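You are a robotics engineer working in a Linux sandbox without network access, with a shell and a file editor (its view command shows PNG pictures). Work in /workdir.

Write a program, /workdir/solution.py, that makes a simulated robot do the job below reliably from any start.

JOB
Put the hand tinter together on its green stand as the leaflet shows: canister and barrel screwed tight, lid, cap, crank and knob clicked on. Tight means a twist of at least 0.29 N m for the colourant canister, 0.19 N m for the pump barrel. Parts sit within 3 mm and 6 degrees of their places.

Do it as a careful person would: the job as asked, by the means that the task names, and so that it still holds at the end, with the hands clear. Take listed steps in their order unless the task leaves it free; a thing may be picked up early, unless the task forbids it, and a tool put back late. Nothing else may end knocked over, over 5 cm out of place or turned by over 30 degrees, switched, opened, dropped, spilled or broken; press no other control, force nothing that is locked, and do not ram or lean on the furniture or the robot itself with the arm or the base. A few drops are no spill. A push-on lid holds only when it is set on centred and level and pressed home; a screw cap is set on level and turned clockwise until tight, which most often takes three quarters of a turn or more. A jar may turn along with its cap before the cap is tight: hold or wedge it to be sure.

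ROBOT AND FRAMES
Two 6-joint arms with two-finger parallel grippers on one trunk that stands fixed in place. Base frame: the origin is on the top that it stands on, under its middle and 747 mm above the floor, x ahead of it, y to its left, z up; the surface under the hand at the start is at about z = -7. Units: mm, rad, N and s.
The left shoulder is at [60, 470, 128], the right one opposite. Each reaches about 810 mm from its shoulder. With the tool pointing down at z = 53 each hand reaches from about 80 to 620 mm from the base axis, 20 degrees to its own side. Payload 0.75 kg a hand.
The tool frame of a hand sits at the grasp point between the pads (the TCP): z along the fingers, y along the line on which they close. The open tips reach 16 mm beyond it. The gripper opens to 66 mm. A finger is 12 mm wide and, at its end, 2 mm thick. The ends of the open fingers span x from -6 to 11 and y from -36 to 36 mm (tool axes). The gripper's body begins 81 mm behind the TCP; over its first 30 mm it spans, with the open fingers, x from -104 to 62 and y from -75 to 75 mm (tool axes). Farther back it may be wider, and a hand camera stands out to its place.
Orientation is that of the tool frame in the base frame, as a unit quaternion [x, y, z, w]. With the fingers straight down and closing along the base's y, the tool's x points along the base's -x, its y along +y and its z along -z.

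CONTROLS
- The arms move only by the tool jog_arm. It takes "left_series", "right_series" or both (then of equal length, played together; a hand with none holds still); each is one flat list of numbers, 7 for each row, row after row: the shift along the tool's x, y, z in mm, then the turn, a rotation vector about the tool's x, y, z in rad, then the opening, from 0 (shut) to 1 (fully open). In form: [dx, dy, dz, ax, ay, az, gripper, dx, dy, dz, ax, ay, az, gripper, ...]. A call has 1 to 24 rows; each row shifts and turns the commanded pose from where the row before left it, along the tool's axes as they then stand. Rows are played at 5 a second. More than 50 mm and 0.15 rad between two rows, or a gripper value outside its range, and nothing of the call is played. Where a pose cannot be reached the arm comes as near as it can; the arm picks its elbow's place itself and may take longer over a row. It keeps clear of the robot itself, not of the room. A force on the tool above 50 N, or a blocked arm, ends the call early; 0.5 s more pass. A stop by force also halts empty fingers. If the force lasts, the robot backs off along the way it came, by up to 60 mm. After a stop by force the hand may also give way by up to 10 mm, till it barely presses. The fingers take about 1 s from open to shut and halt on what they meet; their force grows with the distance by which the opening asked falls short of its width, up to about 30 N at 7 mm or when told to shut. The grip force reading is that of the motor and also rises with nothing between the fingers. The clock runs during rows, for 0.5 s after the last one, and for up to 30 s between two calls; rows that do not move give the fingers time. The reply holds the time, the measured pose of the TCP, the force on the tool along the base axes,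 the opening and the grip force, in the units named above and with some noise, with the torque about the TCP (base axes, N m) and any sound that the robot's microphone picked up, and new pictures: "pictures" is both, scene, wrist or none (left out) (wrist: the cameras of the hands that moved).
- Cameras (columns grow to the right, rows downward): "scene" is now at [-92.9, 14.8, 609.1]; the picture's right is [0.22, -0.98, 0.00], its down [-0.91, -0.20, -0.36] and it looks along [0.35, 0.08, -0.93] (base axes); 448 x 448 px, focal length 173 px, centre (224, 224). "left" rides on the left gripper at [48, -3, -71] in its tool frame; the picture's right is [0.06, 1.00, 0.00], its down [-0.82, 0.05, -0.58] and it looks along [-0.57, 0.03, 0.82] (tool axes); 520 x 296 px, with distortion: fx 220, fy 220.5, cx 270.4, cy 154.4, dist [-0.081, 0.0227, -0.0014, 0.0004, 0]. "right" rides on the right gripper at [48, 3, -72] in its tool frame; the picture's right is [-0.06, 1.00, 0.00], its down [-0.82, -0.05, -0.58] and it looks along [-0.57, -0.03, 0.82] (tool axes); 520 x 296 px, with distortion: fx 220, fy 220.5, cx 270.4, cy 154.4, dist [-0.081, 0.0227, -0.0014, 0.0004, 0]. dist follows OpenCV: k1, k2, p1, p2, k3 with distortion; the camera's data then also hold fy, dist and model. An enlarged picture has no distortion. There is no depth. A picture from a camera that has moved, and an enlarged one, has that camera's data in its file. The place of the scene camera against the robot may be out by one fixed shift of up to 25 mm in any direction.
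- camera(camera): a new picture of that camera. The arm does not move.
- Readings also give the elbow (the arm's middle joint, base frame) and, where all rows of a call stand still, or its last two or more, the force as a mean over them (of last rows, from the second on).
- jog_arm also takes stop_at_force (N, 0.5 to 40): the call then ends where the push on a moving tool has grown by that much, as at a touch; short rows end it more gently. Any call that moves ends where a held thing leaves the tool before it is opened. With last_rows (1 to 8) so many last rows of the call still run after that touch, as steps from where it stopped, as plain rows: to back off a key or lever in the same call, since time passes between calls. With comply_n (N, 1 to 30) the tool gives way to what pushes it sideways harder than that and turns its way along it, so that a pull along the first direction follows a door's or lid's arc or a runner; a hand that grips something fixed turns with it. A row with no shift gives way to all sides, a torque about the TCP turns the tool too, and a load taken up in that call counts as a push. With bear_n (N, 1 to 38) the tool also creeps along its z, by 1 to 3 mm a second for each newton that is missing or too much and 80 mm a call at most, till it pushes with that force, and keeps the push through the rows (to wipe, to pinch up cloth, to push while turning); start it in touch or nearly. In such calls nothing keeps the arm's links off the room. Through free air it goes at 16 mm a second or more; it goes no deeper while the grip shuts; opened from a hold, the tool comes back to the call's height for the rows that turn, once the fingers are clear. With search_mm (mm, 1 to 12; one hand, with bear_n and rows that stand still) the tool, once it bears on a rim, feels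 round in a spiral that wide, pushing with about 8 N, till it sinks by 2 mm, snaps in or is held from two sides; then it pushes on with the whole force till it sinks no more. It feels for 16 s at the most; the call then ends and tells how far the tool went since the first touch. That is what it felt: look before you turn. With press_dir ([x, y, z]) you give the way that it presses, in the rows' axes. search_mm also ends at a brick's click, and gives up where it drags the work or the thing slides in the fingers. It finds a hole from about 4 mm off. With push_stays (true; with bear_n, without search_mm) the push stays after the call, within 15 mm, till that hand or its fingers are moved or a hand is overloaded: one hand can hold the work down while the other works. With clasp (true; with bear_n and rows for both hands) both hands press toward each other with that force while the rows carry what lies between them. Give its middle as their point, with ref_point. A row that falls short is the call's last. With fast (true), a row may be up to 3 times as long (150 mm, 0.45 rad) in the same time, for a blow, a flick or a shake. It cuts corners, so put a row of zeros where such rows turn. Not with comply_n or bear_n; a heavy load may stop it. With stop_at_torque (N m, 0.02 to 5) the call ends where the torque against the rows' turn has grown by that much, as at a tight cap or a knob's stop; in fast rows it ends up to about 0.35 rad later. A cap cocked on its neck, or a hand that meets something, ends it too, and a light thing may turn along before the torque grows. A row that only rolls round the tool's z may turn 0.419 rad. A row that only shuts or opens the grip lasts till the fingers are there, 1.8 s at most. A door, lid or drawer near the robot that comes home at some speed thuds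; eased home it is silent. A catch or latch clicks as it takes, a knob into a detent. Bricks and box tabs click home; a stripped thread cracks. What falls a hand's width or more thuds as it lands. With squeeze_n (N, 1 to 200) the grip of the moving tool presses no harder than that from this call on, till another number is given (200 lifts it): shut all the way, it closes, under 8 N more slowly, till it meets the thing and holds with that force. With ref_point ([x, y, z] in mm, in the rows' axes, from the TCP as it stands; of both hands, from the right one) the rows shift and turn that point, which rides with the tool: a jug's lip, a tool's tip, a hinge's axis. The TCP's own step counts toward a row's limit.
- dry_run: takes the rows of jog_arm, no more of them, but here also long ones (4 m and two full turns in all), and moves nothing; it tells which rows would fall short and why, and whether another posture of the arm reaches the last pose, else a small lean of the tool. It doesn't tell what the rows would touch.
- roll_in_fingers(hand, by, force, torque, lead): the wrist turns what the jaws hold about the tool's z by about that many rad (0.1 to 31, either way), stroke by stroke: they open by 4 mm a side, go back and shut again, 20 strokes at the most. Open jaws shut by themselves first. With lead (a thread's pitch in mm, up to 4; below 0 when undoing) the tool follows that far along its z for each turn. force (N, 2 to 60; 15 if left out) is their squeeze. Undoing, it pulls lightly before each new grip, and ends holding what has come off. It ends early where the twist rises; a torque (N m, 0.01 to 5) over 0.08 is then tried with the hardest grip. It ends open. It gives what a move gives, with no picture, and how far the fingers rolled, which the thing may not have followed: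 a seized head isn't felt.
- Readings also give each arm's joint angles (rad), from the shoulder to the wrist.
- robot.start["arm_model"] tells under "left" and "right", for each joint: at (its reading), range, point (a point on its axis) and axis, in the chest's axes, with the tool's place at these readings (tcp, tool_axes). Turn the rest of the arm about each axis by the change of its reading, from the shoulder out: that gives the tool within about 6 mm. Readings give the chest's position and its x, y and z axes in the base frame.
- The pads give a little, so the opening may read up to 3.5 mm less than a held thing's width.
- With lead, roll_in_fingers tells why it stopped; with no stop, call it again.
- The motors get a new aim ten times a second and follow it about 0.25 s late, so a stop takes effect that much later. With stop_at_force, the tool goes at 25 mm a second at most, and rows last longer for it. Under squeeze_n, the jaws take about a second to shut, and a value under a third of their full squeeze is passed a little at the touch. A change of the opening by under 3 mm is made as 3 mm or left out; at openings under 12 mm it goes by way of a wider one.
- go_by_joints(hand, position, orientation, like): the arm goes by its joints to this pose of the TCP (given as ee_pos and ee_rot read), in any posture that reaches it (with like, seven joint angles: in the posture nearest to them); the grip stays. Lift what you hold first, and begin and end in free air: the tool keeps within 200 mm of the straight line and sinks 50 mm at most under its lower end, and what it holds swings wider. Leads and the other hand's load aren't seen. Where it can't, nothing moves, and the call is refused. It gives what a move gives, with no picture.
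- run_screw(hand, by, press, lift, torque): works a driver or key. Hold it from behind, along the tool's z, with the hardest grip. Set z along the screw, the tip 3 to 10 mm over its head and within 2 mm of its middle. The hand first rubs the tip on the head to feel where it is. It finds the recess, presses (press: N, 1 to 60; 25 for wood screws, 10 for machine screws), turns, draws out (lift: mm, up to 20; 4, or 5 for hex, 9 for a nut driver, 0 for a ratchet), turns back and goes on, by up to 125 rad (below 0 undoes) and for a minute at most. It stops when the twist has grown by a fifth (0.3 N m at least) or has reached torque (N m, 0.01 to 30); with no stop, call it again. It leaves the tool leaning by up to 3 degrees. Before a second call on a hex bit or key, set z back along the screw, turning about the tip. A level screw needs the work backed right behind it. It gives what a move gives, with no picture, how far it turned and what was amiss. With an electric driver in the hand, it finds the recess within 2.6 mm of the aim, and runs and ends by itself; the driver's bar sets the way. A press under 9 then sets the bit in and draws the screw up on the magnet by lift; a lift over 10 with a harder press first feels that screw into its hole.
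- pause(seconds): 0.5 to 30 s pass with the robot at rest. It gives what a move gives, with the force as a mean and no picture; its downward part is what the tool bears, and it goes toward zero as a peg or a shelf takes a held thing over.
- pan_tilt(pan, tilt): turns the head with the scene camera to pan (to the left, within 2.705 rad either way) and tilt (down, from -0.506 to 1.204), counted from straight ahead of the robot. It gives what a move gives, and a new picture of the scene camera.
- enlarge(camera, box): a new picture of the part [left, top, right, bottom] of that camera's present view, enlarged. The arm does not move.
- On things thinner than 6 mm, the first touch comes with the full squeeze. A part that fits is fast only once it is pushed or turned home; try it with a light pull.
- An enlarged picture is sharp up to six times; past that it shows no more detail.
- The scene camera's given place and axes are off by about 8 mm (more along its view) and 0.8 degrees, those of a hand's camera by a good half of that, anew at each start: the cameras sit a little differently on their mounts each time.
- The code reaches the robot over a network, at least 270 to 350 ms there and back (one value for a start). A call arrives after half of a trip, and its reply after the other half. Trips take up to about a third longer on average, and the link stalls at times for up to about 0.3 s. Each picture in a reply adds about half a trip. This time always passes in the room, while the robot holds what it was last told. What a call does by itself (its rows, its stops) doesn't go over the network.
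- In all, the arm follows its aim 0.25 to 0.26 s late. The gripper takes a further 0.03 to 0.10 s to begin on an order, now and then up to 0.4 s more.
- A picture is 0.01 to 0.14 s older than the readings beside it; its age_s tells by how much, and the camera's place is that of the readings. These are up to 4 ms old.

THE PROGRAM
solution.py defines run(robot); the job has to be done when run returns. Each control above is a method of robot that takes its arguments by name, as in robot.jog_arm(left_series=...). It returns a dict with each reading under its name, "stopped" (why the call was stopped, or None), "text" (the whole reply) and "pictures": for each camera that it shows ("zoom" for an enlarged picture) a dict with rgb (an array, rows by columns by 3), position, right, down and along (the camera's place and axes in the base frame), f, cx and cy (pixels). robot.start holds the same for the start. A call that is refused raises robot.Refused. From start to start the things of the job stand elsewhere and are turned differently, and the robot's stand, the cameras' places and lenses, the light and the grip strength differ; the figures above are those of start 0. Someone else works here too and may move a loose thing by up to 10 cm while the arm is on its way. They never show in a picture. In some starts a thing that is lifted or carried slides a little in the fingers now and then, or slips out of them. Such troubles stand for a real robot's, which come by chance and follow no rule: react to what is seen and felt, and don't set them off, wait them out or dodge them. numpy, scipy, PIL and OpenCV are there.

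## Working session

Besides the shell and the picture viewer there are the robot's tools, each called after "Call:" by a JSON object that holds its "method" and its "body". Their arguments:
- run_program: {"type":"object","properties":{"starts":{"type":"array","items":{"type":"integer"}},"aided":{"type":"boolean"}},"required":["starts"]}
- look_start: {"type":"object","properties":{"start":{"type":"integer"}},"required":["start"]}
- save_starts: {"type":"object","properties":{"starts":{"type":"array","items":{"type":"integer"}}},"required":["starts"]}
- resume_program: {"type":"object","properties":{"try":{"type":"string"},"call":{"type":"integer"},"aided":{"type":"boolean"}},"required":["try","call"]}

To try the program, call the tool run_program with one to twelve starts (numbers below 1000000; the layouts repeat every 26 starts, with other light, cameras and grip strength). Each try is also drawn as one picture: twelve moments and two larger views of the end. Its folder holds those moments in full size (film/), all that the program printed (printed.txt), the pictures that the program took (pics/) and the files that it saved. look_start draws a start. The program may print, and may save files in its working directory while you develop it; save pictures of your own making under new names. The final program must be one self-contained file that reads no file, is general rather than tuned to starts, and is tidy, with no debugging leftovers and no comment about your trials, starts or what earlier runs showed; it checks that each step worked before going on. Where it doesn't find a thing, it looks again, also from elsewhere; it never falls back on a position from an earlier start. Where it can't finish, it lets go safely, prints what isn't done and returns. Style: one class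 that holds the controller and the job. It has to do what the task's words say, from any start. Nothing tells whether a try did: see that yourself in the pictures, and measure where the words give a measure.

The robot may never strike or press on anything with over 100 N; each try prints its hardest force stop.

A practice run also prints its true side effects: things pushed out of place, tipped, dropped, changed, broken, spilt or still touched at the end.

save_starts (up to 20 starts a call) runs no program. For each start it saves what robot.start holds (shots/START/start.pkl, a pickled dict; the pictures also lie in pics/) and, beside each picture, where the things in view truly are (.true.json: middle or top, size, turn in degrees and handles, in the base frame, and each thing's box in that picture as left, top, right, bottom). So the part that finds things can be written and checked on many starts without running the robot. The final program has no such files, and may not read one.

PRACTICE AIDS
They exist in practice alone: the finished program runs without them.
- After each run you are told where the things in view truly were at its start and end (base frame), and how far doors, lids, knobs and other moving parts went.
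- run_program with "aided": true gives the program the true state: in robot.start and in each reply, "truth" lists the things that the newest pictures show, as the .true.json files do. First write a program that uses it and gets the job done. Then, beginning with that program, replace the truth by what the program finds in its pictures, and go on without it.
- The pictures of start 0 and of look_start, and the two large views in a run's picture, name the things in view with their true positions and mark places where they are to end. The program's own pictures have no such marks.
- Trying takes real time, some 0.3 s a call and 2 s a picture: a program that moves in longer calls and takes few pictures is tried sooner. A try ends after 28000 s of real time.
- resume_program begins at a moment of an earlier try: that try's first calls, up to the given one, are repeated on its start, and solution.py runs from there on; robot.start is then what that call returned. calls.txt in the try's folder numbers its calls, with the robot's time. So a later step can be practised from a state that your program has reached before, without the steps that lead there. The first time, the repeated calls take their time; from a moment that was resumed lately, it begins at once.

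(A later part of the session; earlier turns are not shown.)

```bash
cd /workdir && cat parts/c_*.py parts/d_*.py
```

```text
# ---------------------------------------------------------------- pictures

def given_pose(picture):
    """The camera's pose as the robot states it."""
    u, _, v = np.linalg.svd(np.array([picture[k] for k in ('right', 'down', 'along')]).T)
    return frame(u @ v, picture['position'])


def make_view(picture, pose):
    rgb = picture['rgb']
    return Record(rgb=rgb, tone=16 * np.sqrt(rgb.astype(np.float32) + 4), pose=pose, maps={},
                  f=picture['f'], centre=np.array([picture['cx'], picture['cy']]) - 0.5,
                  size=np.array(rgb.shape[1::-1]), hidden_by=[])


def stitch(pictures):
    """One picture from overlapping enlargements of the same view."""
    f = max(p['f'] for p in pictures)
    corners = np.array([(np.array([(0, 0), p['rgb'].shape[1::-1]]) - (p['cx'], p['cy'])) * f / p['f'] for p in pictures])
    low, total = corners[:, 0].min(0), 0
    size = np.int32(corners[:, 1].max(0) - low).tolist()
    for p, corner in zip(pictures, corners[:, 0]):
        fade = np.outer(*(np.hanning(n) + 1e-3 for n in p['rgb'].shape[:2]))
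        warp = np.c_[np.eye(2) * f / p['f'], corner - low + (f / p['f'] - 1) / 2]
        total = total + cv2.warpAffine(np.float32(np.dstack([p['rgb'] * fade[..., None], fade])), warp, size)
    return {**pictures[0], 'rgb': np.uint8(total[..., :3] / (total[..., 3:] + 1e-12)), 'f': f, 'cx': -low[0], 'cy': -low[1]}


def project(view, points):
    p = apply(inv(view.pose), points)
    return p[..., :2] / np.maximum(p[..., 2:], 1.0) * view.f + view.centre


def rays_of(view, pixels):
    return unit(np.c_[(pixels - view.centre) / view.f, np.ones(len(pixels))] @ view.pose[:3, :3].T)


def pixels_per_mm(view, point):
    return view.f / max(apply(inv(view.pose), point)[2], 20.0)


def in_picture(view, pixels, margin=3):
    return np.all((pixels > margin) & (pixels < view.size - 1 - margin), axis=-1)


def outline(view, thing, others, step=4.0):
    """Points of a body's outline that show in a view, with outward normals."""
    eye, bodies = view.pose[:3, 3], [thing, *others, *view.hidden_by]
    points, normals, total = [np.zeros((0, 3))], [np.zeros((0, 2))], 0
    for s in thing.solids:
        flat = project(view, apply(thing.pose, s.corners))
        ring = cv2.convexHull(flat.astype(np.float32), returnPoints=False)[:, 0]
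        side = flat[np.roll(ring, -1)] - flat[ring]
        ends = np.r_[0, np.cumsum(norm(side, axis=1))]
        at = np.arange(step / 2, ends[-1], max(step, ends[-1] / 400))
        i = np.searchsorted(ends, at) - 1
        share = ((at - ends[i]) / (ends[i + 1] - ends[i]))[:, None]
        p = s.corners[ring[i]] * (1 - share) + s.corners[np.roll(ring, -1)[i]] * share
        n = unit(side[i, ::-1] * [1, -1])
        world = apply(thing.pose, p)
        pixels, far = project(view, world), norm(world - eye, axis=1)
        beyond = rays_of(view, pixels + 2 * n)
        depth, colour = cast([thing], eye, beyond, skip=s)
        own = (colour != s.colour) & (depth > far - 1.5)
        total += own.sum()
        own &= in_picture(view, pixels)
        for way in (beyond, rays_of(view, pixels - 2 * n)):
            depth, colour = cast(bodies[1:], eye, way[own])
            own[own] = (colour != s.colour) & (depth > far[own] - 1.5)
        points.append(p[own])
        normals.append(n[own])
    points = np.vstack(points)
    return Record(points=points, normals=np.vstack(normals), shown=len(points) / max(total, 1))


def find_edges(view, pixels, normals, reach):
    """Along each normal: the offset to the likeliest edge, and its strength."""
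    step = 0.5 if reach < 8 else 1.0
    offsets = np.arange(-reach - 3, reach + 3.01, step)
    profile = 0
    for aside in (-1.5, 0, 1.5):
        p = (pixels + aside * normals[:, ::-1] * [1, -1])[:, None] + normals[:, None] * offsets[:, None]
        profile = profile + cv2.remap(view.tone, p.astype(np.float32), None, cv2.INTER_LINEAR,
                                      borderMode=cv2.BORDER_REPLICATE) / 3
    slope = norm(gaussian_filter1d(profile, 1 / step, axis=1, order=1), axis=2) / step
    inner, at = slope[:, 1:-1], offsets[1:-1]
    peaks = (inner > slope[:, :-2]) & (inner >= slope[:, 2:]) & (abs(at) <= reach)
    merit = peaks * np.sqrt(inner) * np.exp(-0.5 * (at / reach) ** 2)
    best = merit.argmax(1)
    a, b, c = (slope[np.arange(len(best)), best + k] for k in range(3))
    return at[best] + step * (a - c) / (2 * np.minimum(a - 2 * b + c, -1e-6)), b * peaks.any(1)


def nudged(pose, pivot, change):
    """A pose, shifted and turned about a point by six numbers in world axes."""
    return shift(*pivot) @ twist(change) @ shift(*-pivot) @ pose


def refine(views, thing, others, spread, reach):
    """Fit a body's outline to the edges in some views.

    spread is how far each of the six freedoms may be off, reach how far (mm)
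    the edges may be from where the present pose puts them.
    """
    middle = middle_of(thing.solids)
    pivot, change, pose = apply(thing.pose, middle), np.zeros(6), thing.pose
    prior = np.diag(1 / np.square(spread))
    for share in (1, 0.7, 0.45, 0.25, 0.12, 0):
        matches = []
        for view in views:
            seen = outline(view, body(thing.solids, pose), others)
            if len(seen.points) < 8:
                continue
            scale = pixels_per_mm(view, pivot)
            width = max(2.5, 0.5 * scale, share * reach * scale)
            pixels = project(view, apply(pose, seen.points))
            offset, strength = find_edges(view, pixels, seen.normals, width)
            matches.append(Record(view=view, **vars(seen), strength=strength, width=width, scale=scale,
                                  targets=pixels + offset[:, None] * seen.normals))
        if not matches:
            return Record(solids=thing.solids, pose=thing.pose, support=0.0, shown=0.0, strain=0.0, matches=[])
        for _ in range(3):
            stiffness, pull = prior.copy(), -prior @ change
            for m in matches:
                world = apply(pose, m.points)
                pixels = project(m.view, world)
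                m.error = ((m.targets - pixels) * m.normals).sum(1)
                by_shift = np.stack([((project(m.view, world + 0.01 * a) - pixels) * m.normals).sum(1)
                                     for a in (X, Y, Z)], 1) / 0.01
                rate = np.c_[by_shift, np.cross(world - pivot - change[:3], by_shift)]
                m.weight = np.minimum(m.strength / 6, 1) / (1 + (m.error / (0.3 * m.width)) ** 2) ** 2
                weight = m.weight * min(1, 40 / len(world)) / (0.25 * m.width) ** 2
                stiffness += rate.T @ (rate * weight[:, None])
                pull += rate.T @ (m.error * weight)
            change = change + np.linalg.solve(stiffness, pull)
            pose = nudged(thing.pose, pivot, change)
    agree = [np.clip(m.strength / 3 - 0.4, 0, 1) * np.exp(-(m.error / (0.45 * m.width)) ** 2) for m in matches]
    return Record(solids=thing.solids, pose=pose, support=np.concatenate(agree).mean(),
                  shown=max(m.shown for m in matches), strain=change @ prior @ change, matches=matches)


LOOK_ALIKE = [(('brass', 'yellow'), ('brass', 'yellow', 'wood', 'steel')), (('black',), ('green',)),
              (('grey', 'white'), ('grey', 'white', 'black', 'clear', 'steel')), (('red',), ('wood',))]


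def ramp(value, low, high):
    return np.clip((value - low) / (high - low), 0, 1)


def paint(view, bodies, shade):
    """A picture of the bodies, each solid filled with shade(solid), the nearest on top."""
    canvas = np.zeros(view.size[::-1], np.uint8)
    eye = view.pose[:3, 3]
    order = sorted(((norm(apply(b.pose, s.middle) - eye), i, j) for i, b in enumerate(bodies)
                    for j, s in enumerate(b.solids)), reverse=True)
    for _, i, j in order:
        s = bodies[i].solids[j]
        world = apply(bodies[i].pose, s.corners)
        if ((world - eye) @ view.pose[:3, 2]).max() > 1:
            flat = np.clip(project(view, world), -1e5, 1e5)
            cv2.fillConvexPoly(canvas, cv2.convexHull(np.int32(flat * 16)), shade(s), shift=4)
    return canvas


def colour_features(view):
    rgb = cv2.GaussianBlur(view.rgb.astype(np.float32), (0, 0), 0.8) + 4
    hue, saturation, value = cv2.split(cv2.cvtColor(rgb, cv2.COLOR_RGB2HSV))
    warmth = np.log((rgb[..., 0] + rgb[..., 1]) / 2 / rgb[..., 2])
    tint = np.log(rgb[..., 0] / rgb[..., 1])
    wood = (saturation > 0.15) & (value > 50) & (abs(hue - 35) < 35)
    if wood.mean() < 0.05:
        wood = value > 0
    table = Record(**{k: np.median(a[wood]) for k, a in (('warmth', warmth), ('tint', tint), ('value', value))})
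    return Record(hue=hue, saturation=saturation, bright=value / table.value, warmth=warmth, tint=tint, table=table)


def likeness(view, colour):
    """For each pixel, from 0 to 1: how much it looks like a colour rather than the table."""
    if 'features' not in view.maps:
        view.maps['features'] = colour_features(view)
    if colour not in view.maps:
        c = view.maps['features']

        def hue(middle, half):
            return ramp(abs((c.hue - middle + 180) % 360 - 180), half + 12, half)
        warm = c.warmth / max(c.table.warmth, 0.2)
        view.maps[colour] = np.float32({
            'green': lambda: hue(140, 35) * ramp(c.saturation, 0.08, 0.2),
            'teal': lambda: hue(188, 18) * ramp(c.saturation, 0.25, 0.4),
            'blue': lambda: hue(220, 22) * ramp(c.saturation, 0.25, 0.45),
            'red': lambda: hue(0, 22) * ramp(c.tint - c.table.tint, 0.25, 0.5),
            'yellow': lambda: hue(48, 16) * ramp(c.warmth - c.table.warmth, 0.2, 0.5),
            'brass': lambda: hue(44, 16) * ramp(c.warmth - c.table.warmth, 0.2, 0.5),
            'black': lambda: ramp(c.bright, 0.55, 0.35) * ramp(c.saturation, 0.55, 0.35),
            'grey': lambda: ramp(warm, 0.5, 0.25) * ramp(c.saturation, 0.35, 0.25) * ramp(c.bright, 0.35, 0.5),
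            'white': lambda: ramp(warm, 0.7, 0.4) * ramp(c.saturation, 0.35, 0.25) * ramp(c.bright, 0.6, 0.85),
        }[colour]())
    return view.maps[colour]


def part_of(view, low, high, scale):
    """The view of a rectangle of a picture, scaled."""
    size = np.maximum(np.int32((high - low) * scale), 2)
    warp = np.c_[np.eye(2) * scale, -low * scale]

    def cut(image):
        image = cv2.GaussianBlur(image, (0, 0), 0.4 / scale) if scale < 0.8 else image
        return cv2.warpAffine(image, warp, tuple(size.tolist()), borderMode=cv2.BORDER_CONSTANT)
    return Record(pose=view.pose, f=view.f * scale, centre=(view.centre - low) * scale, size=size, cut=cut)


def edge_field(image, floor):
    """Edges as two channels that agree where edges run the same way."""
    image = cv2.GaussianBlur(np.float32(image), (0, 0), 1.0)
    gx, gy = (np.atleast_3d(cv2.Sobel(image, cv2.CV_32F, *k)) / 8 for k in ((1, 0), (0, 1)))
    power = (gx * gx + gy * gy).sum(2)
    return np.dstack([(gx * gx - gy * gy).sum(2), 2 * (gx * gy).sum(2)]) / (power + floor ** 2)[..., None]


def on_level(view, pixels, height):
    """Where the rays through some pixels meet a level plane."""
    eye, rays = view.pose[:3, 3], rays_of(view, np.atleast_2d(pixels))
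    return eye + rays * ((height - eye[2]) / np.minimum(rays[:, 2], -1e-3))[:, None]


def spots(view, colour, size, level, free):
    """The pixels at the middle of patches of a colour, about size mm across, clearest first."""
    scale = pixels_per_mm(view, on_level(view, view.size / 2, level)[0])
    small = part_of(view, np.zeros(2), view.size, min(1.0, 8 / (size * scale)))
    width = size * scale * small.f / view.f
    patch = small.cut(likeness(view, colour) * free)
    merit = cv2.GaussianBlur(patch, (0, 0), 0.35 * width, borderType=cv2.BORDER_CONSTANT)
    merit -= 0.7 * cv2.GaussianBlur(patch, (0, 0), 1.2 * width, borderType=cv2.BORDER_CONSTANT)
    peaks = (merit == cv2.dilate(merit, np.ones((int(width) | 1,) * 2))) & (merit > 0.1)
    return np.argwhere(peaks)[np.argsort(-merit[peaks]), ::-1] * view.f / small.f


def guesses(view, kind, pixel, level, free, rounds=3):
    """The likeliest distinct poses of a thing that rests near a pixel."""
    span = 2 * norm(corners_of(kind.solids) - middle_of(kind.solids), axis=1).max()
    scale = pixels_per_mm(view, on_level(view, pixel, level + kind.patch / 2)[0])
    small = part_of(view, pixel - 1.25 * span * scale, pixel + 1.25 * span * scale,
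                    min(1.5, max(50 / span, 14 / kind.patch) / scale))
    unhidden = small.cut(free)
    field = np.dstack([small.cut((2 * likeness(view, kind.colour) - 1) * free),
                       edge_field(small.cut(view.tone), 2.0) * cv2.erode(unhidden, np.ones((5, 5)))[..., None]])
    key = middle_of([s for s in kind.solids if s.colour == kind.colour])
    found = []
    for rest in kind.rests:
        pose = shift(0, 0, level) @ rest
        height = apply(pose, key)[2]
        pose = shift(*on_level(view, pixel, height)[0] - apply(pose, key)) @ pose
        labels = paint(small, [body(kind.solids, pose)], lambda s: 200 if s.colour == kind.colour else 100)
        x, y, w, h = cv2.boundingRect(cv2.dilate(labels, np.ones((7, 7))))
        labels = labels[y:y + h, x:x + w]
        if not (labels == 200).any():
            continue
        edges = edge_field(labels, 15.0)
        template = np.dstack([(labels == 200) / (labels == 200).sum(), 1.5 * edges / norm(edges, axis=2).sum()])
        _, merit, _, corner = cv2.minMaxLoc(cv2.matchTemplate(field, np.float32(template), cv2.TM_CCORR))
        place = on_level(view, pixel + (np.array(corner) - (x, y)) * view.f / small.f, height)[0]
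        found.append((merit, shift(*place - apply(pose, key)) @ pose))
    distinct = []
    for _, pose in sorted(found, key=lambda g: -g[0]):
        if len(distinct) < 3 and all(angle_between(pose, other) > 25 * DEG for other in distinct):
            distinct.append(pose)
    better = project(view, apply(distinct[0], key)) if distinct else pixel
    if rounds > 1 and norm(better - pixel) > 0.025 * view.f:
        return guesses(view, kind, better, level, free, rounds - 1)
    return distinct


def unmasked(view, colour, others):
    """For each pixel: 0 where a known thing might be mistaken for the colour, else 1."""
    alike = next((group for group in LOOK_ALIKE if colour in group[0]), ((), ()))[1]
    masks = [body([s for s in b.solids if s.colour in (colour, *alike, 'teal') or b.solids is LEAFLET], b.pose)
             for b in others]
    mask = paint(view, masks + view.hidden_by, lambda s: 1)
    return np.float32(cv2.dilate(mask, np.ones((5, 5))) == 0) * (view.rgb.max(2) > 0)


def contrast(view, thing, colour, others):
    """How much more the thing has its colour than what lies round it."""
    flat = project(view, apply(thing.pose, corners_of([s for s in thing.solids if s.colour == colour])))
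    margin = 0.2 * np.ptp(flat, axis=0).mean()
    grid = np.meshgrid(*np.linspace(flat.min(0) - margin, flat.max(0) + margin, 28).T)
    pixels = np.stack(grid, -1).reshape(-1, 2)
    pixels = pixels[in_picture(view, pixels)]
    eye, rays = view.pose[:3, 3], rays_of(view, pixels)
    depth, own = cast([thing], eye, rays)
    other, _ = cast(others + view.hidden_by, eye, rays)
    like = likeness(view, colour)[tuple(np.int32(pixels + 0.5).T[::-1])]
    inside, outside = like[(own == colour) & (depth < other)], like[np.isinf(depth) & np.isinf(other)]
    return inside.sum() / (len(inside) + 5) - outside.sum() / (len(outside) + 5)


def rated(view, kind, fit, others):
    """The fit, with its middle and a rating that is near 1 where the thing truly is."""
    fit.place = apply(fit.pose, middle_of(fit.solids))
    fit.rating = (fit.support / kind.usual * ramp(contrast(view, fit, kind.colour, others), 0, 0.65)
                  * ramp(fit.shown, 0.05, 0.45))
    return fit


def best_of(fits):
    return max(fits, key=lambda fit: fit.rating, default=Record(rating=0.0))


def sighting(view, kind, pixel, level, others, free, doubt):
    """The best fit of a thing that rests near a pixel, on a level known within doubt."""
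    fits = []
    for pose in guesses(view, kind, pixel, level, free):
        reach = max(3.5, 0.1 * kind.patch, 3 / pixels_per_mm(view, pose[:3, 3]))
        spin = 0.001 if kind.is_round and abs(pose[2, 2]) > 0.99 else 0.15
        fit = refine([view], body(kind.solids, pose), others, [8 + doubt, 8 + doubt, doubt, 0.01, 0.01, spin], reach)
        fit.level = level
        fits.append(rated(view, kind, fit, others))
    return best_of(fits)


def levels_at(view, pixel, table, others):
    """The heights on which a thing at a pixel may rest: the table, or a flat top that is seen there."""
    eye, ray = view.pose[:3, 3], rays_of(view, pixel[None])
    depth, _ = cast([b for b in others if b.solids is STAND or b.solids is RACK], eye, ray)
    height = eye[2] + ray[0, 2] * depth[0] - table
    return [table] + [table + top for top in (6, 20, DECK) if abs(height - top) < 6]


def sightings(view, kind, table, others, doubt, most=5):
    """The fits of a thing at the clearest patches of its colour on the table."""
    free = unmasked(view, kind.colour, others)
    pixels = [pixel for pixel in spots(view, kind.colour, kind.patch, table.height, free)
              if table.rim is None or inset(table, on_level(view, pixel, table.height + 20)[0]) > -25]
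    return [sighting(view, kind, pixel, level, others, free, doubt)
            for pixel in pixels[:most] for level in levels_at(view, pixel, table.height, others)]


def inset(table, point):
    """How far a point lies inside the table's rim."""
    return cv2.pointPolygonTest(table.rim, (float(point[0]), float(point[1])), True)


def table_rim(view, height, near):
    """The outline of the table: the patch that has the colour of the ground round a point."""
    c = colour_features(view)
    ring = near * (1, 1, 0) + turned('', (150, height), (200, height + 1)).corners
    at = tuple(np.int32(np.clip(project(view, ring), 0, view.size - 1)).T[::-1])
    warmth, tint, bright = (np.median(a[at]) for a in (c.warmth, c.tint, c.bright))
    mask = (abs(c.warmth - warmth) < 0.06 + 0.2 * warmth) & (abs(c.tint - tint) < 0.1) & (c.bright > 0.5 * bright)
    _, labels = cv2.connectedComponents(cv2.morphologyEx(np.uint8(mask), cv2.MORPH_OPEN, np.ones((5, 5))))
    pixels = np.argwhere(labels == np.bincount(labels[at], labels[at] > 0).argmax())[:, ::-1]
    return cv2.convexHull(np.float32(np.clip(on_level(view, pixels, height)[:, :2], -900, 900)))


def patches(view, colour, least):
    """The outlines of the patches of a colour that cover at least so many pixels."""
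    mask = cv2.morphologyEx(np.uint8(likeness(view, colour) > 0.5), cv2.MORPH_CLOSE, np.ones((5, 5)))
    rings = cv2.findContours(mask, cv2.RETR_EXTERNAL, cv2.CHAIN_APPROX_SIMPLE)[0]
    return [ring for ring in rings if cv2.contourArea(ring) > least]


def leaflets(view, table, others):
    """The leaflets in a wide view. Their print is painted over, so that only their rims count."""
    rgb = cv2.fillPoly(view.rgb.copy(), patches(view, 'white', 400), (255, 255, 255))
    blank = make_view(dict(rgb=rgb, f=view.f, cx=view.centre[0] + 0.5, cy=view.centre[1] + 0.5), view.pose)
    found = []
    for fit in sorted(sightings(blank, LEAFLET_KIND, table, others, 8, most=8), key=lambda fit: -fit.rating):
        if fit.rating > 0.4 and abs(fit.place[1]) < 800 and all(norm(fit.place - other.place) > 300 for other in found):
            found.append(fit)
    return found


def heaps(view, table):
    """Bodies that enclose the heaps of cloth in a wide view."""
    rims = [on_level(view, cv2.convexHull(ring)[:, 0], table) for ring in patches(view, 'teal', 300)]
    rims = [rim for rim in rims if np.ptp(rim, axis=0).max() < 600]
    nearer = [rim + (view.pose[:3, 3] - rim) * 40 / (view.pose[2, 3] - table) for rim in rims]
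    return [body([solid('teal', np.vstack([rim, top, (top + top.mean(0)) / 2 + 75 * Z]))], np.eye(4))
            for rim, top in zip(rims, nearer)]
```

```bash
cd /workdir && cat parts/e_*.py parts/f_*.py
```

```text
# ---------------------------------------------------------------- the arms

SIDES = ('left', 'right')
SHOULDER = {'left': np.array([60.0, 470, 128]), 'right': np.array([60.0, -470, 128])}
PARKED = {'left': shift(230, 560, 330) @ pointing(0), 'right': shift(230, -560, 330) @ pointing(0)}
JOINT_SIGN = {'left': np.array([-1, 1, 1, -1, 1, -1]), 'right': np.ones(6)}
JOINT_LOW = np.array([-3.0, -1.75, 0.3, -2.9, 0.25, -2.95])
JOINT_HIGH = np.array([3.0, 1.18, 2.95, 2.9, 2.14, 2.95])
UPPER_ARM, FOREARM, HAND = np.array([59.55, 0, 300]), 300.0, 199.75
TIP, PAD_X, WIDEST = 16.0, 3.5, 66.0
HAND_LENS = Record(f=220.0, centre=np.array([270.4, 154.4]), size=np.array([520, 296]))


def links(side, q):
    """The poses of the upper arm, the forearm and the tool, for one or many sets of joint angles."""
    q = np.moveaxis(q, -1, 0)
    upper = shift(*SHOULDER[side]) @ turn(Z, q[0]) @ turn(Y, q[1])
    fore = upper @ shift(*UPPER_ARM) @ turn(Y, q[2] - np.pi / 2)
    wrist = fore @ shift(FOREARM, 0, 0) @ turn(X, q[3]) @ turn(Y, q[4]) @ turn(X, q[5])
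    return upper, fore, wrist @ shift(HAND, 0, 0) @ turn(Y, np.pi / 2)


def forward(side, q):
    return links(side, q)[2]


@np.errstate(invalid='ignore')
def inverse(side, tool):
    """The joint angles for one or many tool poses, elbow up and wrist bent; NaN out of reach."""
    x, y, z = np.moveaxis(tool[..., :3, 3] - tool[..., :3, 2] * HAND - SHOULDER[side], -1, 0)
    out, upper = np.hypot(x, y), norm(UPPER_ARM)
    span = np.hypot(out, z)
    rise = np.arctan2(out, z) - np.arccos((upper ** 2 + span ** 2 - FOREARM ** 2) / (2 * upper * span))
    fall = np.arctan2(out - upper * np.sin(rise), z - upper * np.cos(rise))
    swing, lift = np.arctan2(y, x), rise - np.arctan2(UPPER_ARM[0], UPPER_ARM[2])
    m = np.moveaxis(turn(Y, np.pi / 2 - fall) @ turn(Z, -swing) @ tool @ turn(Y, -np.pi / 2), (-2, -1), (0, 1))
    return np.stack([swing, lift, fall - lift, np.arctan2(m[1, 0], -m[2, 0]),
                     np.arccos(np.clip(m[0, 0], -1, 1)), np.arctan2(m[0, 1], m[0, 2])], -1)


def joints_in(reading, side):
    return np.delete(reading[side + '_joint angles'], 2) * JOINT_SIGN[side]


def lag(q, way):
    """How far weight and friction leave the joints from their command, after moving the given way."""
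    fore, hand = np.sin(q[1] + q[2]), np.sin(q[1] + q[2] + q[4])
    out = 306 * np.sin(q[1] + 0.196) + 300 * fore
    sag = np.array([0, 0.039 * out + 4 * hand, 10 * fore + 4 * hand, 0, 1 + 4 * hand, 0])
    return (sag - way * np.array([4.5, 0.027 * out, 9 * fore, 3, 2.5, 4.5])) / 1000


def awkwardness(q):
    """A cost for postures near the end of a joint, a stretched elbow or a straight wrist."""
    room = np.minimum(q - JOINT_LOW, JOINT_HIGH - q)
    return 3 * ramp(room, 0.3, 0).sum(-1) + 1.5 * ramp(abs(q[..., 3]), 0.8, 2.5)


def fingers(width, length=60.0):
    """The two wedges of a gripper, in the tool frame."""
    return [solid('black', [(x, sign * (width / 2 + y), 15.8 - s) for s in (0, length)
                            for x in (-1.4 - 0.345 * s, 8.55 + 0.203 * s)
                            for y in (0.08 + 0.092 * s, 1.84 + 0.432 * s)]) for sign in (-1, 1)]


def hand_balls(width):
    """Balls that fill a gripper, in the tool frame."""
    finger = [(x, width / 2 + 0.96 + 0.262 * s, 15.8 - s, 0.88 + 0.17 * s) for s in (1, 4, 8, 13, 19, 26, 34, 43, 53)
              for x in np.linspace(-0.8 - 0.23 * s, 7.9 + 0.09 * s, 4)]
    finger += [(x, width / 2 + y, z, 15) for x in (-12, 12) for y in (18, 28) for z in (-56, -72)]
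    rail = [(x, y, -95, 20) for x in (-13, 13) for y in np.linspace(-61, 61, 7)]
    camera = [(48, 0, -72, 20), (32, 0, -80, 15)]
    bracket = [(x, y, -129, 30) for x in (-82, -56) for y in (-8, 8)]
    wrist = [(0, 0, z, 42) for z in (-125, -155, -185, -215)]
    return np.vstack([finger, np.multiply(finger, (1, -1, 1, 1)), rail, camera, bracket, wrist])


def arm_balls(side, q, at_tool):
    upper, fore, tool = links(side, q)
    return np.concatenate([placed(upper, np.array([(0, 0, 200, 40), (20, 0, 260, 45), (60, 0, 300, 45)])),
                           placed(fore, np.array([(x, 0, 0, 40) for x in (55, 110, 165, 220, 260)])),
                           placed(tool, at_tool)], -2)


# ---------------------------------------------------------------- grasps

# Where a part may be held, the best place first: its width and height there, and how far the tips pass it.
SITES = {
    'seal': [(38, 4, 2), (38, 5, 1)],
    'canister': [(56, 80, 6), (56, 58, 6), (56, 36, 6), (56, 18, 6)],
    'paddle': [(12, 90, 4)],
    'lid': [(58, 12, 4.5), (58, 13, 2)],
    'crank': [(22, 10.5, 4), (22, 12, 2)],
    'valve': [(16, 18.5, 4), (16, 19, 2)],
    'barrel': [(30, 75, 6), (30, 52, 6), (36, 18, 5)],
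    'plunger': [(12, 82, 4), (12, 58, 3), (12, 35, 3)],
    'cap': [(34, 12.5, 4.5), (34, 13, 2)],
    'collar': [(24, 7.5, 4), (24, 9, 2.5)],
    'knob': [(30, 19, 4), (30, 19, 2)],
}


@lru_cache(None)
def grasps_of(name):
    """All ways to hold a part. Those with the same key differ only by the part's symmetry."""
    rows = []
    for rank, (width, height, beyond) in enumerate(SITES[name]):
        opening = min(WIDEST, width + (9 if name == 'crank' else 14))
        slant, around, roll = (a.ravel() for a in np.meshgrid(
            (0, 15, 30, 40, 48, 56, 70, 90, 110, 126, 138), range(0, 360, 15), (0, 180)))
        tools = (shift(0, 0, height) @ pointing(around * DEG, slant * DEG, roll * DEG)
                 @ shift(-PAD_X, 0, beyond - TIP))
        gap = clearance(placed(tools, hand_balls(opening)), [body(SHAPES[name], np.eye(4))], 4)
        key = ((rank * 360 + slant) * 360 + roll) * 360 + around % {'crank': 360, 'paddle': 180}.get(name, 1)
        cost = 1.5 * rank + slant / 8 + 4 - gap
        rows += [(*row, width, opening) for *row, free in zip(tools, key, cost, gap > 0.8) if free]
    return Record(**dict(zip(('tools', 'key', 'cost', 'width', 'opening'), map(np.array, zip(*rows)))))


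def set_downs(name):
    """The attitudes in which a part may be put on the table. Lid and cap also tip upright from their rim."""
    solids = SHAPES[name]
    lying = {'lid': [(75,)], 'cap': [(72,)], 'seal': [], 'collar': [], 'crank': [(8, 90), (8, -90)],
             'paddle': [(90, 0, 78)], 'barrel': [(92.6,)], 'plunger': [(93.8,)], 'knob': [(70,), (90,)]}.get(name, [(90,)])
    upright = [] if name == 'paddle' else [turn(Z, yaw * DEG) for yaw in range(0, 360, 90 if name == 'crank' else 360)]
    poses = upright + [turn(Z, yaw * DEG) @ resting(solids, *a) for a in lying for yaw in range(0, 360, 45)]
    return [shift(*-apply(pose, middle_of(solids))[:2], 0) @ pose for pose in poses]


# ---------------------------------------------------------------- calibration

# What is measured at each start: for each arm six joint offsets and six errors of its camera's
# mount, six errors of the scene camera, and the stand's x, y, z and heading.
SLOTS = {'left': np.arange(12), 'right': np.arange(12, 24), 'scene': np.arange(24, 30), 'stand': np.arange(30, 34)}
ARM_DOUBT = np.r_[np.array([0.6, 0.6, 0.6, 2, 2, 2]) * DEG, 4, 4, 4, [0.5 * DEG] * 3]
DOUBT = np.r_[ARM_DOUBT, ARM_DOUBT, 15, 15, 15, [0.8 * DEG] * 3, 1e3, 1e3, 5, 10]
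NOMINAL = np.r_[np.zeros(32), -5, 0]


def true_poses(shot, errors):
    """Where the camera, and the tool that it rides on, were for a picture."""
    own = errors[SLOTS[shot.camera]]
    camera = shot.given @ twist(own[-6:])
    if shot.camera == 'scene':
        return camera, None
    correction = forward(shot.camera, shot.q + own[:6]) @ inv(forward(shot.camera, shot.q))
    return correction @ camera, correction @ shot.tool


def stand_pose(errors):
    x, y, z, heading = errors[SLOTS['stand']]
    return shift(x, y, z) @ turn(Z, heading)


def adjusted(errors, free, sightings_):
    """The errors that best explain the edges seen of the stand and the fingers."""
    def misfit(values):
        trial = errors.copy()
        trial[free] = values
        parts = [((trial - NOMINAL) / DOUBT)[free]]
        for shot, solids, m in sightings_:
            camera, tool = true_poses(shot, trial)
            world = apply(stand_pose(trial) if solids is STAND else tool, m.points)
            pixels = project(Record(pose=camera, f=m.view.f, centre=m.view.centre), world)
            error = ((pixels - m.targets) * m.normals).sum(1) / 0.6
            parts.append(error / (1 + (error / 2) ** 2) ** 0.25 * np.sqrt(m.weight * min(1, 40 / len(error))))
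        return np.concatenate(parts)
    result = errors.copy()
    result[free] = least_squares(misfit, errors[free], x_scale='jac', ftol=1e-5).x
    return result


# ---------------------------------------------------------------- the controller and the job

NEAR, FAR, HOVER = 50.0, 110.0, 24.0  # from where the hand looks before it grips, and before it inserts
SHORT = 2.7  # a part that stops this far above its rest has not gone in
SOFT_SQUEEZE, FULL_SQUEEZE = 10, 200
TURNS, LEAD = 6 * np.pi, 1 / np.pi  # both threads: three turns of 2 mm
SCREW_GRIPS = {'canister': [(56, 85, 22), (56, 85, FULL_SQUEEZE)],  # width, height of the tips, squeeze
               'barrel': [(30, 75, FULL_SQUEEZE), (36, 25, FULL_SQUEEZE)]}
ATTEMPTS = 8
DEAD_BAND = np.array([0.5, 0.6, 0.6, 1.2, 1.2, 4]) / 1000
TOUCH = 7.0


class Mishap(Exception):
    """Something went wrong that another attempt may put right."""


class Assembler:
    """Drives both arms. The left one assembles; the right one brings what is beyond its reach."""

    def __init__(self, robot):
        self.robot, self.reading = robot, robot.start
        self.errors, self.bias = NOMINAL.copy(), np.zeros(3)
        self.hands = {}
        for side in SIDES:
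            q = joints_in(self.reading, side)
            self.hands[side] = Record(command=q - lag(q, 0), way=np.zeros(6, int), trim=np.zeros((3, 6)),
                                      mount=inv(forward(side, q)) @ given_pose(robot.start['pictures'][side]),
                                      opening=WIDEST, load=None, calibrated=False)
        self.table = Record(height=NOMINAL[32], rim=None)
        self.trunk = [body(POLE, np.eye(4))] + [body(ARM_FOOT, shift(*SHOULDER[side][:2], 0)) for side in SIDES]
        self.furniture, self.rack, self.loose, self.mounted = [], [], {}, {}
        self.last_seen, self.false_places, self.bad_grasps = {}, [], []
        self.clicked = False
        self.random = np.random.default_rng(0)

    # ------------------------------------------------------------ state

    def joints(self, side):
        return joints_in(self.reading, side) + self.offsets(side)

    def offsets(self, side):
        return self.errors[SLOTS[side][:6]]

    def read_tool(self, side):
        return frame(forward(side, joints_in(self.reading, side))[:3, :3], self.reading[side + '_ee_pos'])

    def tool(self, side):
        read = forward(side, joints_in(self.reading, side))
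        return forward(side, self.joints(side)) @ inv(read) @ self.read_tool(side)

    def mount(self, side):
        return self.hands[side].mount @ twist(self.errors[SLOTS[side][6:]])

    def on_stand(self, x, height):
        return shift(*self.bias) @ stand_pose(self.errors) @ shift(x, 0, height)

    def fixed(self):
        return [*self.trunk, *self.furniture, *self.rack, *self.mounted.values()]

    def obstacles(self, but=None):
        return self.fixed() + [part for name, part in self.loose.items() if name != but]

    def reaches(self, side, q):
        return np.all((q - self.offsets(side) > JOINT_LOW) & (q - self.offsets(side) < JOINT_HIGH), -1)

    def room(self, side, q, opening=None):
        """For each posture, the least gap between the arm with its load and anything else."""
        hand = self.hands[side]
        at_tool = hand_balls(self.reading[side + '_width'] if opening is None else opening)
        if hand.load:
            at_tool = np.vstack([at_tool, placed(hand.load.pose, skin(hand.load.solids))])
        gaps, valid = np.full(len(q), -np.inf), self.reaches(side, q)
        balls = arm_balls(side, q[valid], at_tool)
        above = (balls[..., 2] - balls[..., 3]).min(-1) - self.table.height
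        gaps[valid] = np.minimum(clearance(balls, self.obstacles()), above)
        return gaps

    # ------------------------------------------------------------ motion

    def jog(self, side, rows, **options):
        """Play rows of six numbers. Tells whether a stop that was asked for came."""
        hand = self.hands[side]
        series = np.c_[rows, np.full(len(rows), hand.opening / WIDEST)]
        for first in range(0, len(series), 24):
            chunk = series[first:first + 24].ravel().tolist()
            self.reading = self.robot.jog_arm(**{side + '_series': chunk}, **options)
            self.clicked |= bool(re.search('heard:.*(snap|click)', self.reading['text']))
            stopped = self.reading['stopped'] or ''
            if stopped:
                hand.command = joints_in(self.reading, side)
                break
        if hand.load and ('left the tool' in stopped or self.reading[side + '_width'] < hand.load.width / 2):
            self.last_seen[hand.load.name], hand.load = self.tool(side)[:3, 3], None
            raise Mishap('it slipped out of the fingers')
        if 'passed its limit' in stopped or 'blocked' in stopped:
            raise Mishap('the hand met something')
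        return bool(stopped)

    def follow(self, side, path, learn=False, **options):
        """Move through some postures, commanding each joint ahead by what it will lag."""
        hand, joints = self.hands[side], np.arange(6)
        if np.isnan(path).any():
            raise Mishap('a pose is out of reach')
        last, used, poses = self.joints(side), np.zeros(6, bool), [forward(side, hand.command)]
        for q in path:
            moves = abs(q - last) > DEAD_BAND
            hand.way = np.where(moves, np.sign(q - last), hand.way).astype(int)
            ahead = q - self.offsets(side) - lag(q, hand.way) - hand.trim[hand.way, joints]
            hand.command, last, used = np.where(moves, ahead, hand.command), np.where(moves, q, last), used | moves
            poses.extend(between(poses[-1], forward(side, hand.command), 45, 0.145))
        stopped = self.jog(side, [untwist(inv(a) @ b) for a, b in zip(poses, poses[1:])], **options)
        if learn and not stopped:
            q = joints_in(self.reading, side)
            hand.trim[hand.way[used], joints[used]] = np.clip(q - hand.command - lag(q, hand.way), -0.04, 0.04)[used]
        return stopped

    def glide(self, side, goal, step=10.0, **options):
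        """Move the tool along a straight line."""
        return self.follow(side, inverse(side, between(self.tool(side), goal, step)), **options)

    def arrive(self, side, goal, way, **options):
        """Come to a pose exactly, along a direction, so that friction always acts the same way."""
        for distances in ((16, 8, 4, 0), (10, 4, 0), (10, 4, 0)):
            for distance in distances:
                if self.glide(side, shift(*-way * distance) @ goal, 5, learn=True, **options):
                    return True
            if norm(np.cross(self.tool(side)[:3, 3] - goal[:3, 3], way)) < 1:
                break
        return False

    def leg(self, side, start, end, step):
        """Postures on the straight way between two, with the tool's steps about so long."""
        tools = forward(side, np.linspace(start, end, 9))
        length = max(norm(np.diff(tools[:, :3, 3], axis=0), axis=1).max(),
                     250 * max(map(angle_between, tools, tools[1:]))) * 8
        return np.linspace(start, end, int(length / step) + 2)

    def route(self, side, end):
        """The corners of a free way to a posture."""
        start = self.joints(side)
        margin = 1e-3 + np.zeros(6)
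        start = np.clip(start, JOINT_LOW + self.offsets(side) + margin, JOINT_HIGH + self.offsets(side) - margin)
        first, last = self.room(side, np.array([start, end]))
        if last < -2:
            raise Mishap('there is no room for the hand')

        def raised(q, height):
            tool = forward(side, q)
            inward = unit((SHOULDER[side] - tool[:3, 3]) * (1, 1, 0))
            options = inverse(side, np.array([shift(*height * Z + back * inward) @ tool for back in (0, 40, 90)]))
            return list(options[self.reaches(side, options)][:1])

        def detours():
            yield []
            rise = forward(side, end)[2, 3] - forward(side, start)[2, 3]
            for extra in (0, 50, 110, 180):
                yield raised((start + end) / 2, abs(rise) / 2 + extra + 20)
                yield raised(start, max(rise, 0) + extra) + raised(end, max(-rise, 0) + extra)
            for _ in range(150):
                share, (up, over, down) = self.random.random(6), self.random.random(3) * (150, 250, 150)
                middle = start + (end - start) * share + self.random.normal(0, 0.25, 6)
                yield raised(start, up) + raised(middle, over) + raised(end, down)

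        best = (-np.inf, None)
        for count, corners in enumerate(detours()):
            corners = [start, *corners, end]
            path = np.vstack([self.leg(side, a, b, 12)[1:] for a, b in zip(corners, corners[1:])])
            gone = 12 * np.arange(len(path))
            wanted = np.minimum(np.minimum(first + 0.1 * gone, last + 0.1 * gone[::-1]) - 1, 22)
            spare = ((self.room(side, path) - wanted) / np.maximum(wanted, 4)).min()
            best = max(best, (spare, corners), key=lambda b: b[0])
            if best[0] > -0.01 * min(count, 60):
                return best[1]
        raise Mishap('there is no free way')

    def travel(self, side, goal):
        """Move through free air to a tool pose."""
        corners = self.route(side, inverse(side, goal))
        self.hands[side].trim *= 0.5
        for start, end in zip(corners, corners[1:]):
            if abs(end - start).max() > 0.003:
                shares = np.linspace(0, 1, len(self.leg(side, start, end, 24)) + 1)[1:, None]
                self.follow(side, start + (end - start) * (shares - np.sin(2 * np.pi * shares) / 16))
        if norm(self.tool(side)[:3, 3] - goal[:3, 3]) > 25:
            raise Mishap('the arm fell short')

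    def grip(self, side, opening, **options):
        self.hands[side].opening = opening
        self.jog(side, np.zeros((1, 6)), **options)

    def withdraw(self, side):
        """Draw the hand back along its fingers or upward, whichever has more room."""
        tool = self.tool(side)
        goals = [goal for d in (NEAR, NEAR / 2) for goal in (tool @ shift(0, 0, -d), shift(0, 0, d) @ tool)]
        rooms = [min(self.room(side, inverse(side, between(tool, goal, 6))).min(), 0) for goal in goals]
        if np.isfinite(max(rooms)):
            self.glide(side, goals[np.argmax(rooms)], 8)

    def park(self, side):
        if norm(self.tool(side)[:3, 3] - PARKED[side][:3, 3]) > 60:
            self.travel(side, PARKED[side])

    def call_on(self, side):
        """Clear the other arm away, and have this one calibrated."""
        self.park(SIDES[side == 'left'])
        if not self.hands[side].calibrated:
            self.calibrate(side, SLOTS[side], [])
```

```bash
cd /workdir && cat parts/g_*.py
```

```text
    # ------------------------------------------------------------ seeing

    def shoot(self, camera, window):
        picture = self.robot.enlarge(camera=camera, box=[int(v) for v in window])['pictures']['zoom']
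        return self.shot_of(camera, picture)

    def shot_of(self, camera, picture):
        shot = Record(camera=camera, picture=picture, given=given_pose(picture))
        if camera != 'scene':
            shot.q, shot.tool = joints_in(self.reading, camera), self.read_tool(camera)
            shot.fingers = fingers(self.reading[camera + '_width'])
        return shot

    def view_of(self, shot):
        camera, tool = true_poses(shot, self.errors)
        view = make_view(shot.picture, camera)
        view.shot, view.hidden_by = shot, [] if tool is None else [body(shot.fingers, tool)]
        return view

    def look_at(self, side, points):
        """A hand camera's view, enlarged as far as it still holds some points."""
        lens = Record(pose=self.tool(side) @ self.mount(side), **vars(HAND_LENS))
        pixels = np.clip(project(lens, points), 0, lens.size)
        half = np.clip((np.ptp(pixels, axis=0) / lens.size).max(), 0.2, 1) * lens.size / 2
        middle = np.clip((pixels.min(0) + pixels.max(0)) / 2, half, lens.size - half)
        return self.view_of(self.shoot(side, np.r_[middle - half, middle + half]))

    def look(self, side, centre, radius):
        across = (self.tool(side) @ self.mount(side))[:3, :2].T
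        return self.look_at(side, centre + 1.1 * radius * np.r_[across, -across])

    def shoot_table(self, wide=False):
        """A sharp picture from the head of the middle of the table, or of all of it."""
        lefts, tops = (range(0, 349, 87), (95, 182, 269)) if wide else ((50, 140, 230), (122, 212))
        tiles = [self.shoot('scene', (x, y, x + 100, y + 100)).picture for x in lefts for y in tops]
        return self.shot_of('scene', stitch(tiles))

    def vantages(self, side, target, distances, margin):
        """Free postures from which a hand's camera sees a point beyond the fingertips."""
        radial = np.arctan2(*(target - SHOULDER[side])[1::-1])
        attitudes = [(0, 0), (0, -20), *product(range(-70, 71, 35), (20, 35, 50))]
        heading, tilt, roll, far = np.array([(*a, r, d) for a in attitudes for r in range(-160, 161, 40)
                                             for d in distances], float).T
        tools = pointing(radial + heading * DEG, tilt * DEG, roll * DEG)
        ahead = self.mount(side)[:3, 3] + far[:, None] * unit(np.array([-0.3, 0, 1]))
        tools[:, :3, 3] = target - np.einsum('nij,nj->ni', tools[:, :3, :3], ahead)
        q = inverse(side, tools)
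        return q[self.room(side, q) > margin]

    def calibrate(self, side, free, evidence):
        """Measure an arm's errors by looking at the stand from postures that differ widely."""
        self.grip(side, WIDEST)
        target = apply(stand_pose(self.errors), middle_of(STAND))
        options = self.vantages(side, target, (250, 290) if side == 'left' else (280, 340, 400, 470), 24)
        options = options[(awkwardness(options) < 3) & (forward(side, options)[:, 2, 3] > 175)]
        visited, shots = [], []
        while len(options) and len(shots) < 8 and len(visited) < 14:
            novelty = np.min([norm((options - q) * (3, 3, 3, 1, 2, 1), axis=1) for q in visited] or [0], 0)
            visited.append(options[np.argmax(novelty - 0.25 * abs(options - self.joints(side)).max(1))])
            try:
                self.travel(side, forward(side, visited[-1]))
            except Mishap:
                continue
            view = self.look(side, target, 110)
            fit = self.stand_in(view)
            if fit.support > 0.55 and fit.shown > 0.4:
                shots.append(view.shot)
                evidence.append((view.shot, STAND, fit.matches[0]))
                self.adjust(free, evidence)
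        if len(shots) < 4:
            raise Mishap(f'the {side} hand does not see the stand')
        for shot in shots[::2]:
            view = self.view_of(shot)
            fit = refine([view], view.hidden_by.pop(), [], [3, 3, 3, 0.01, 0.01, 0.01], 3)
            evidence += [(shot, shot.fingers, m) for m in fit.matches if fit.support > 0.4]
        self.adjust(free, evidence)
        self.hands[side].calibrated = True

    def adjust(self, free, evidence):
        self.errors = adjusted(self.errors, free, evidence)
        self.mounted['stand'] = body(STAND, stand_pose(self.errors))
        self.table.height = stand_pose(self.errors)[2, 3]

    def stand_in(self, view):
        """Fit the stand in a view whose own pose may be some degrees off."""
        stand = stand_pose(self.errors)
        rests = frame(stand[:3, :3]) @ turn(Z, np.arange(-8, 9, 4) * DEG)
        kind = Record(**{**vars(STAND_KIND), 'rests': rests})
        pixel = project(view, apply(stand, middle_of(STAND)))
        poses = [stand, *guesses(view, kind, pixel, stand[2, 3], unmasked(view, 'green', []))]
        return max((refine([view], body(STAND, pose), [], [15, 15, 15, 0.06, 0.06, 0.06], 8) for pose in poses),
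                   key=lambda fit: fit.support)

    def get_ready(self):
        """Find the stand and the furniture, calibrate the left arm, and find the parts."""
        for side in SIDES:
            self.glide(side, PARKED[side], 30)
        wide = self.shot_of('scene', self.robot.pan_tilt(pan=0.0, tilt=1.2)['pictures']['scene'])
        for whole in (False, True):
            shot = self.shoot_table(whole)
            stand = best_of(sightings(self.view_of(shot), STAND_KIND, self.table, self.trunk, 25, most=3))
            if stand.rating > 0.6:
                break
        else:
            raise Mishap('the stand is not to be seen')
        evidence, free = [(shot, STAND, stand.matches[0])], np.r_[SLOTS['scene'], SLOTS['stand']]
        self.adjust(free, evidence)
        self.map_room(self.view_of(wide))
        self.furniture.append(body([box('', (-100, 700), (-400, 700), (0, 125))], np.eye(4)))
        self.calibrate('left', np.r_[SLOTS['left'], free], evidence)
        self.map_room(self.view_of(wide))
        self.survey(self.view_of(shot), self.to_do())

    def map_room(self, view):
        self.table.rim = None
        self.furniture = leaflets(view, self.table, self.trunk) + heaps(view, self.table.height)
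        self.table.rim = table_rim(view, self.table.height, stand_pose(self.errors)[:3, 3])

    def to_do(self):
        return [step.name for step in STEPS if step.name not in self.mounted]

    def note(self, name, fit):
        self.loose[name], self.last_seen[name] = fit, fit.place

    def survey(self, view, names):
        """Search a whole view for some parts. Where two fit the same spot, the better takes it."""
        for name in names:
            self.loose.pop(name, None)
        if set(names) & set(RACK_PLACES):
            self.find_rack(view)
        others = self.obstacles()
        found = [(name, fit) for name in names if name not in self.loose
                 for fit in sightings(view, KINDS[name], self.table, others, 5) if fit.rating > 0.55]
        for name, fit in sorted(found, key=lambda pair: -pair[1].rating):
            taken = clearance(np.r_[fit.place, 0][None, None], self.obstacles())[0] < 1
            refuted = view.shot.camera == 'scene' and any(
                other == name and norm(fit.place - place) < 12 for other, place in self.false_places)
            if name not in self.loose and not taken and not refuted:
                self.note(name, fit)

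    def find_rack(self, view):
        """Find the rack by what stands in it, and note those parts."""
        rods = [name for name in self.to_do() if name in RACK_PLACES]
        others = [b for b in self.obstacles() if not any(b.solids is s for s in (RACK, *map(SHAPES.get, rods)))]
        for names, kind in RACK_KINDS.items():
            rack = best_of(sightings(view, kind, self.table, others, 5, most=3) if set(names) <= set(rods) else [])
            if rack.rating > 0.65:
                self.rack = [body(RACK, rack.pose)]
                for name in names:
                    rod = refine([view], body(SHAPES[name], rack.pose @ RACK_PLACES[name]), others + self.rack,
                                 [0.7, 0.7, 0.5, 0.01, 0.01, 0.001 if KINDS[name].is_round else 0.05], 2.5)
                    rod.place, rod.level = apply(rod.pose, middle_of(rod.solids)), None
                    if rod.support > 0.3:
                        self.note(name, rod)
                return

    def look_over(self, side, name, radius):
        """Look at a part from nearby, and bring it and what lies round it up to date."""
        view, missing = self.look(side, self.loose[name].place, radius), []
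        for other, old in list(self.loose.items()):
            kind, others = KINDS[other], self.obstacles(other)
            if other != name and (norm(old.place - self.last_seen[name]) > 130 or outline(view, old, others).shown < 0.7):
                continue
            if old.level is None:
                missing.append(other)
                continue
            pixel = project(view, apply(old.pose, middle_of([s for s in kind.solids if s.colour == kind.colour])))
            fit = sighting(view, kind, pixel, old.level, others, unmasked(view, kind.colour, self.fixed()), 4)
            if fit.rating > 0.55:
                self.note(other, fit)
            else:
                missing.append(other)
        before = {other: self.loose[other] for other in missing}
        self.survey(view, missing)
        if name not in self.loose:
            self.false_places.append((name, before.pop(name).place))
        self.loose = {**before, **self.loose}

    def search(self, name):
        """Find a part again: from the head, then with the hands' cameras where the head cannot see."""
        for side in SIDES:
            self.park(side)
        for whole in (False, True):
            known, view = dict(self.loose), self.view_of(self.shoot_table(whole))
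            self.survey(view, self.to_do())
            self.loose = {**known, **self.loose}
            if name in self.loose:
                return
        points = np.array([(x, y, self.table.height + 10) for x in range(-150, 750, 20) for y in range(-600, 750, 20)])
        points = points[[inset(self.table, p) > -10 for p in points]]
        points = points[clearance(np.c_[points, np.zeros(len(points))][:, None], self.fixed()) > 5]

        def visible(camera):
            gaps = points - camera.pose[:3, 3]
            depth, _ = cast(self.obstacles() + camera.hidden_by, camera.pose[:3, 3], unit(gaps))
            seen = (depth > norm(gaps, axis=1)) & in_picture(camera, project(camera, points), 25)
            return seen & (cKDTree(points[~seen]).query(points)[0] > 21)

        origin = self.last_seen.get(name, stand_pose(self.errors)[:3, 3])
        chance = np.where(visible(view), 0.05, 1) * np.exp(-norm((points - origin)[:, :2], axis=1) / 150)
        for _ in range(14):
            near = cKDTree(points).query_ball_point(points, 60)
            best = np.argmax([chance[i].sum() for i in near])
            for side in SIDES:
                options = self.vantages(side, points[best], (220, 300), 20)
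                if len(options):
                    self.call_on(side)
                    self.grip(side, WIDEST)
                    tools = forward(side, self.random.permutation(options)[:25])
                    cameras = [Record(pose=tool @ self.mount(side), hidden_by=[body(fingers(WIDEST), tool)],
                                      **vars(HAND_LENS)) for tool in tools]
                    seen = [visible(c) & (norm(points - c.pose[:3, 3], axis=1) < 380) for c in cameras]
                    pick = np.argmax([chance[s].sum() for s in seen])
                    self.travel(side, tools[pick])
                    self.survey(self.look(side, points[best], 300), [n for n in self.to_do() if n not in self.loose])
                    chance[seen[pick]] *= 0.03
                    break
            chance[near[best]] *= 0.3
            if name in self.loose:
                return
        self.false_places.clear()
        raise Mishap('it is not to be seen')
```

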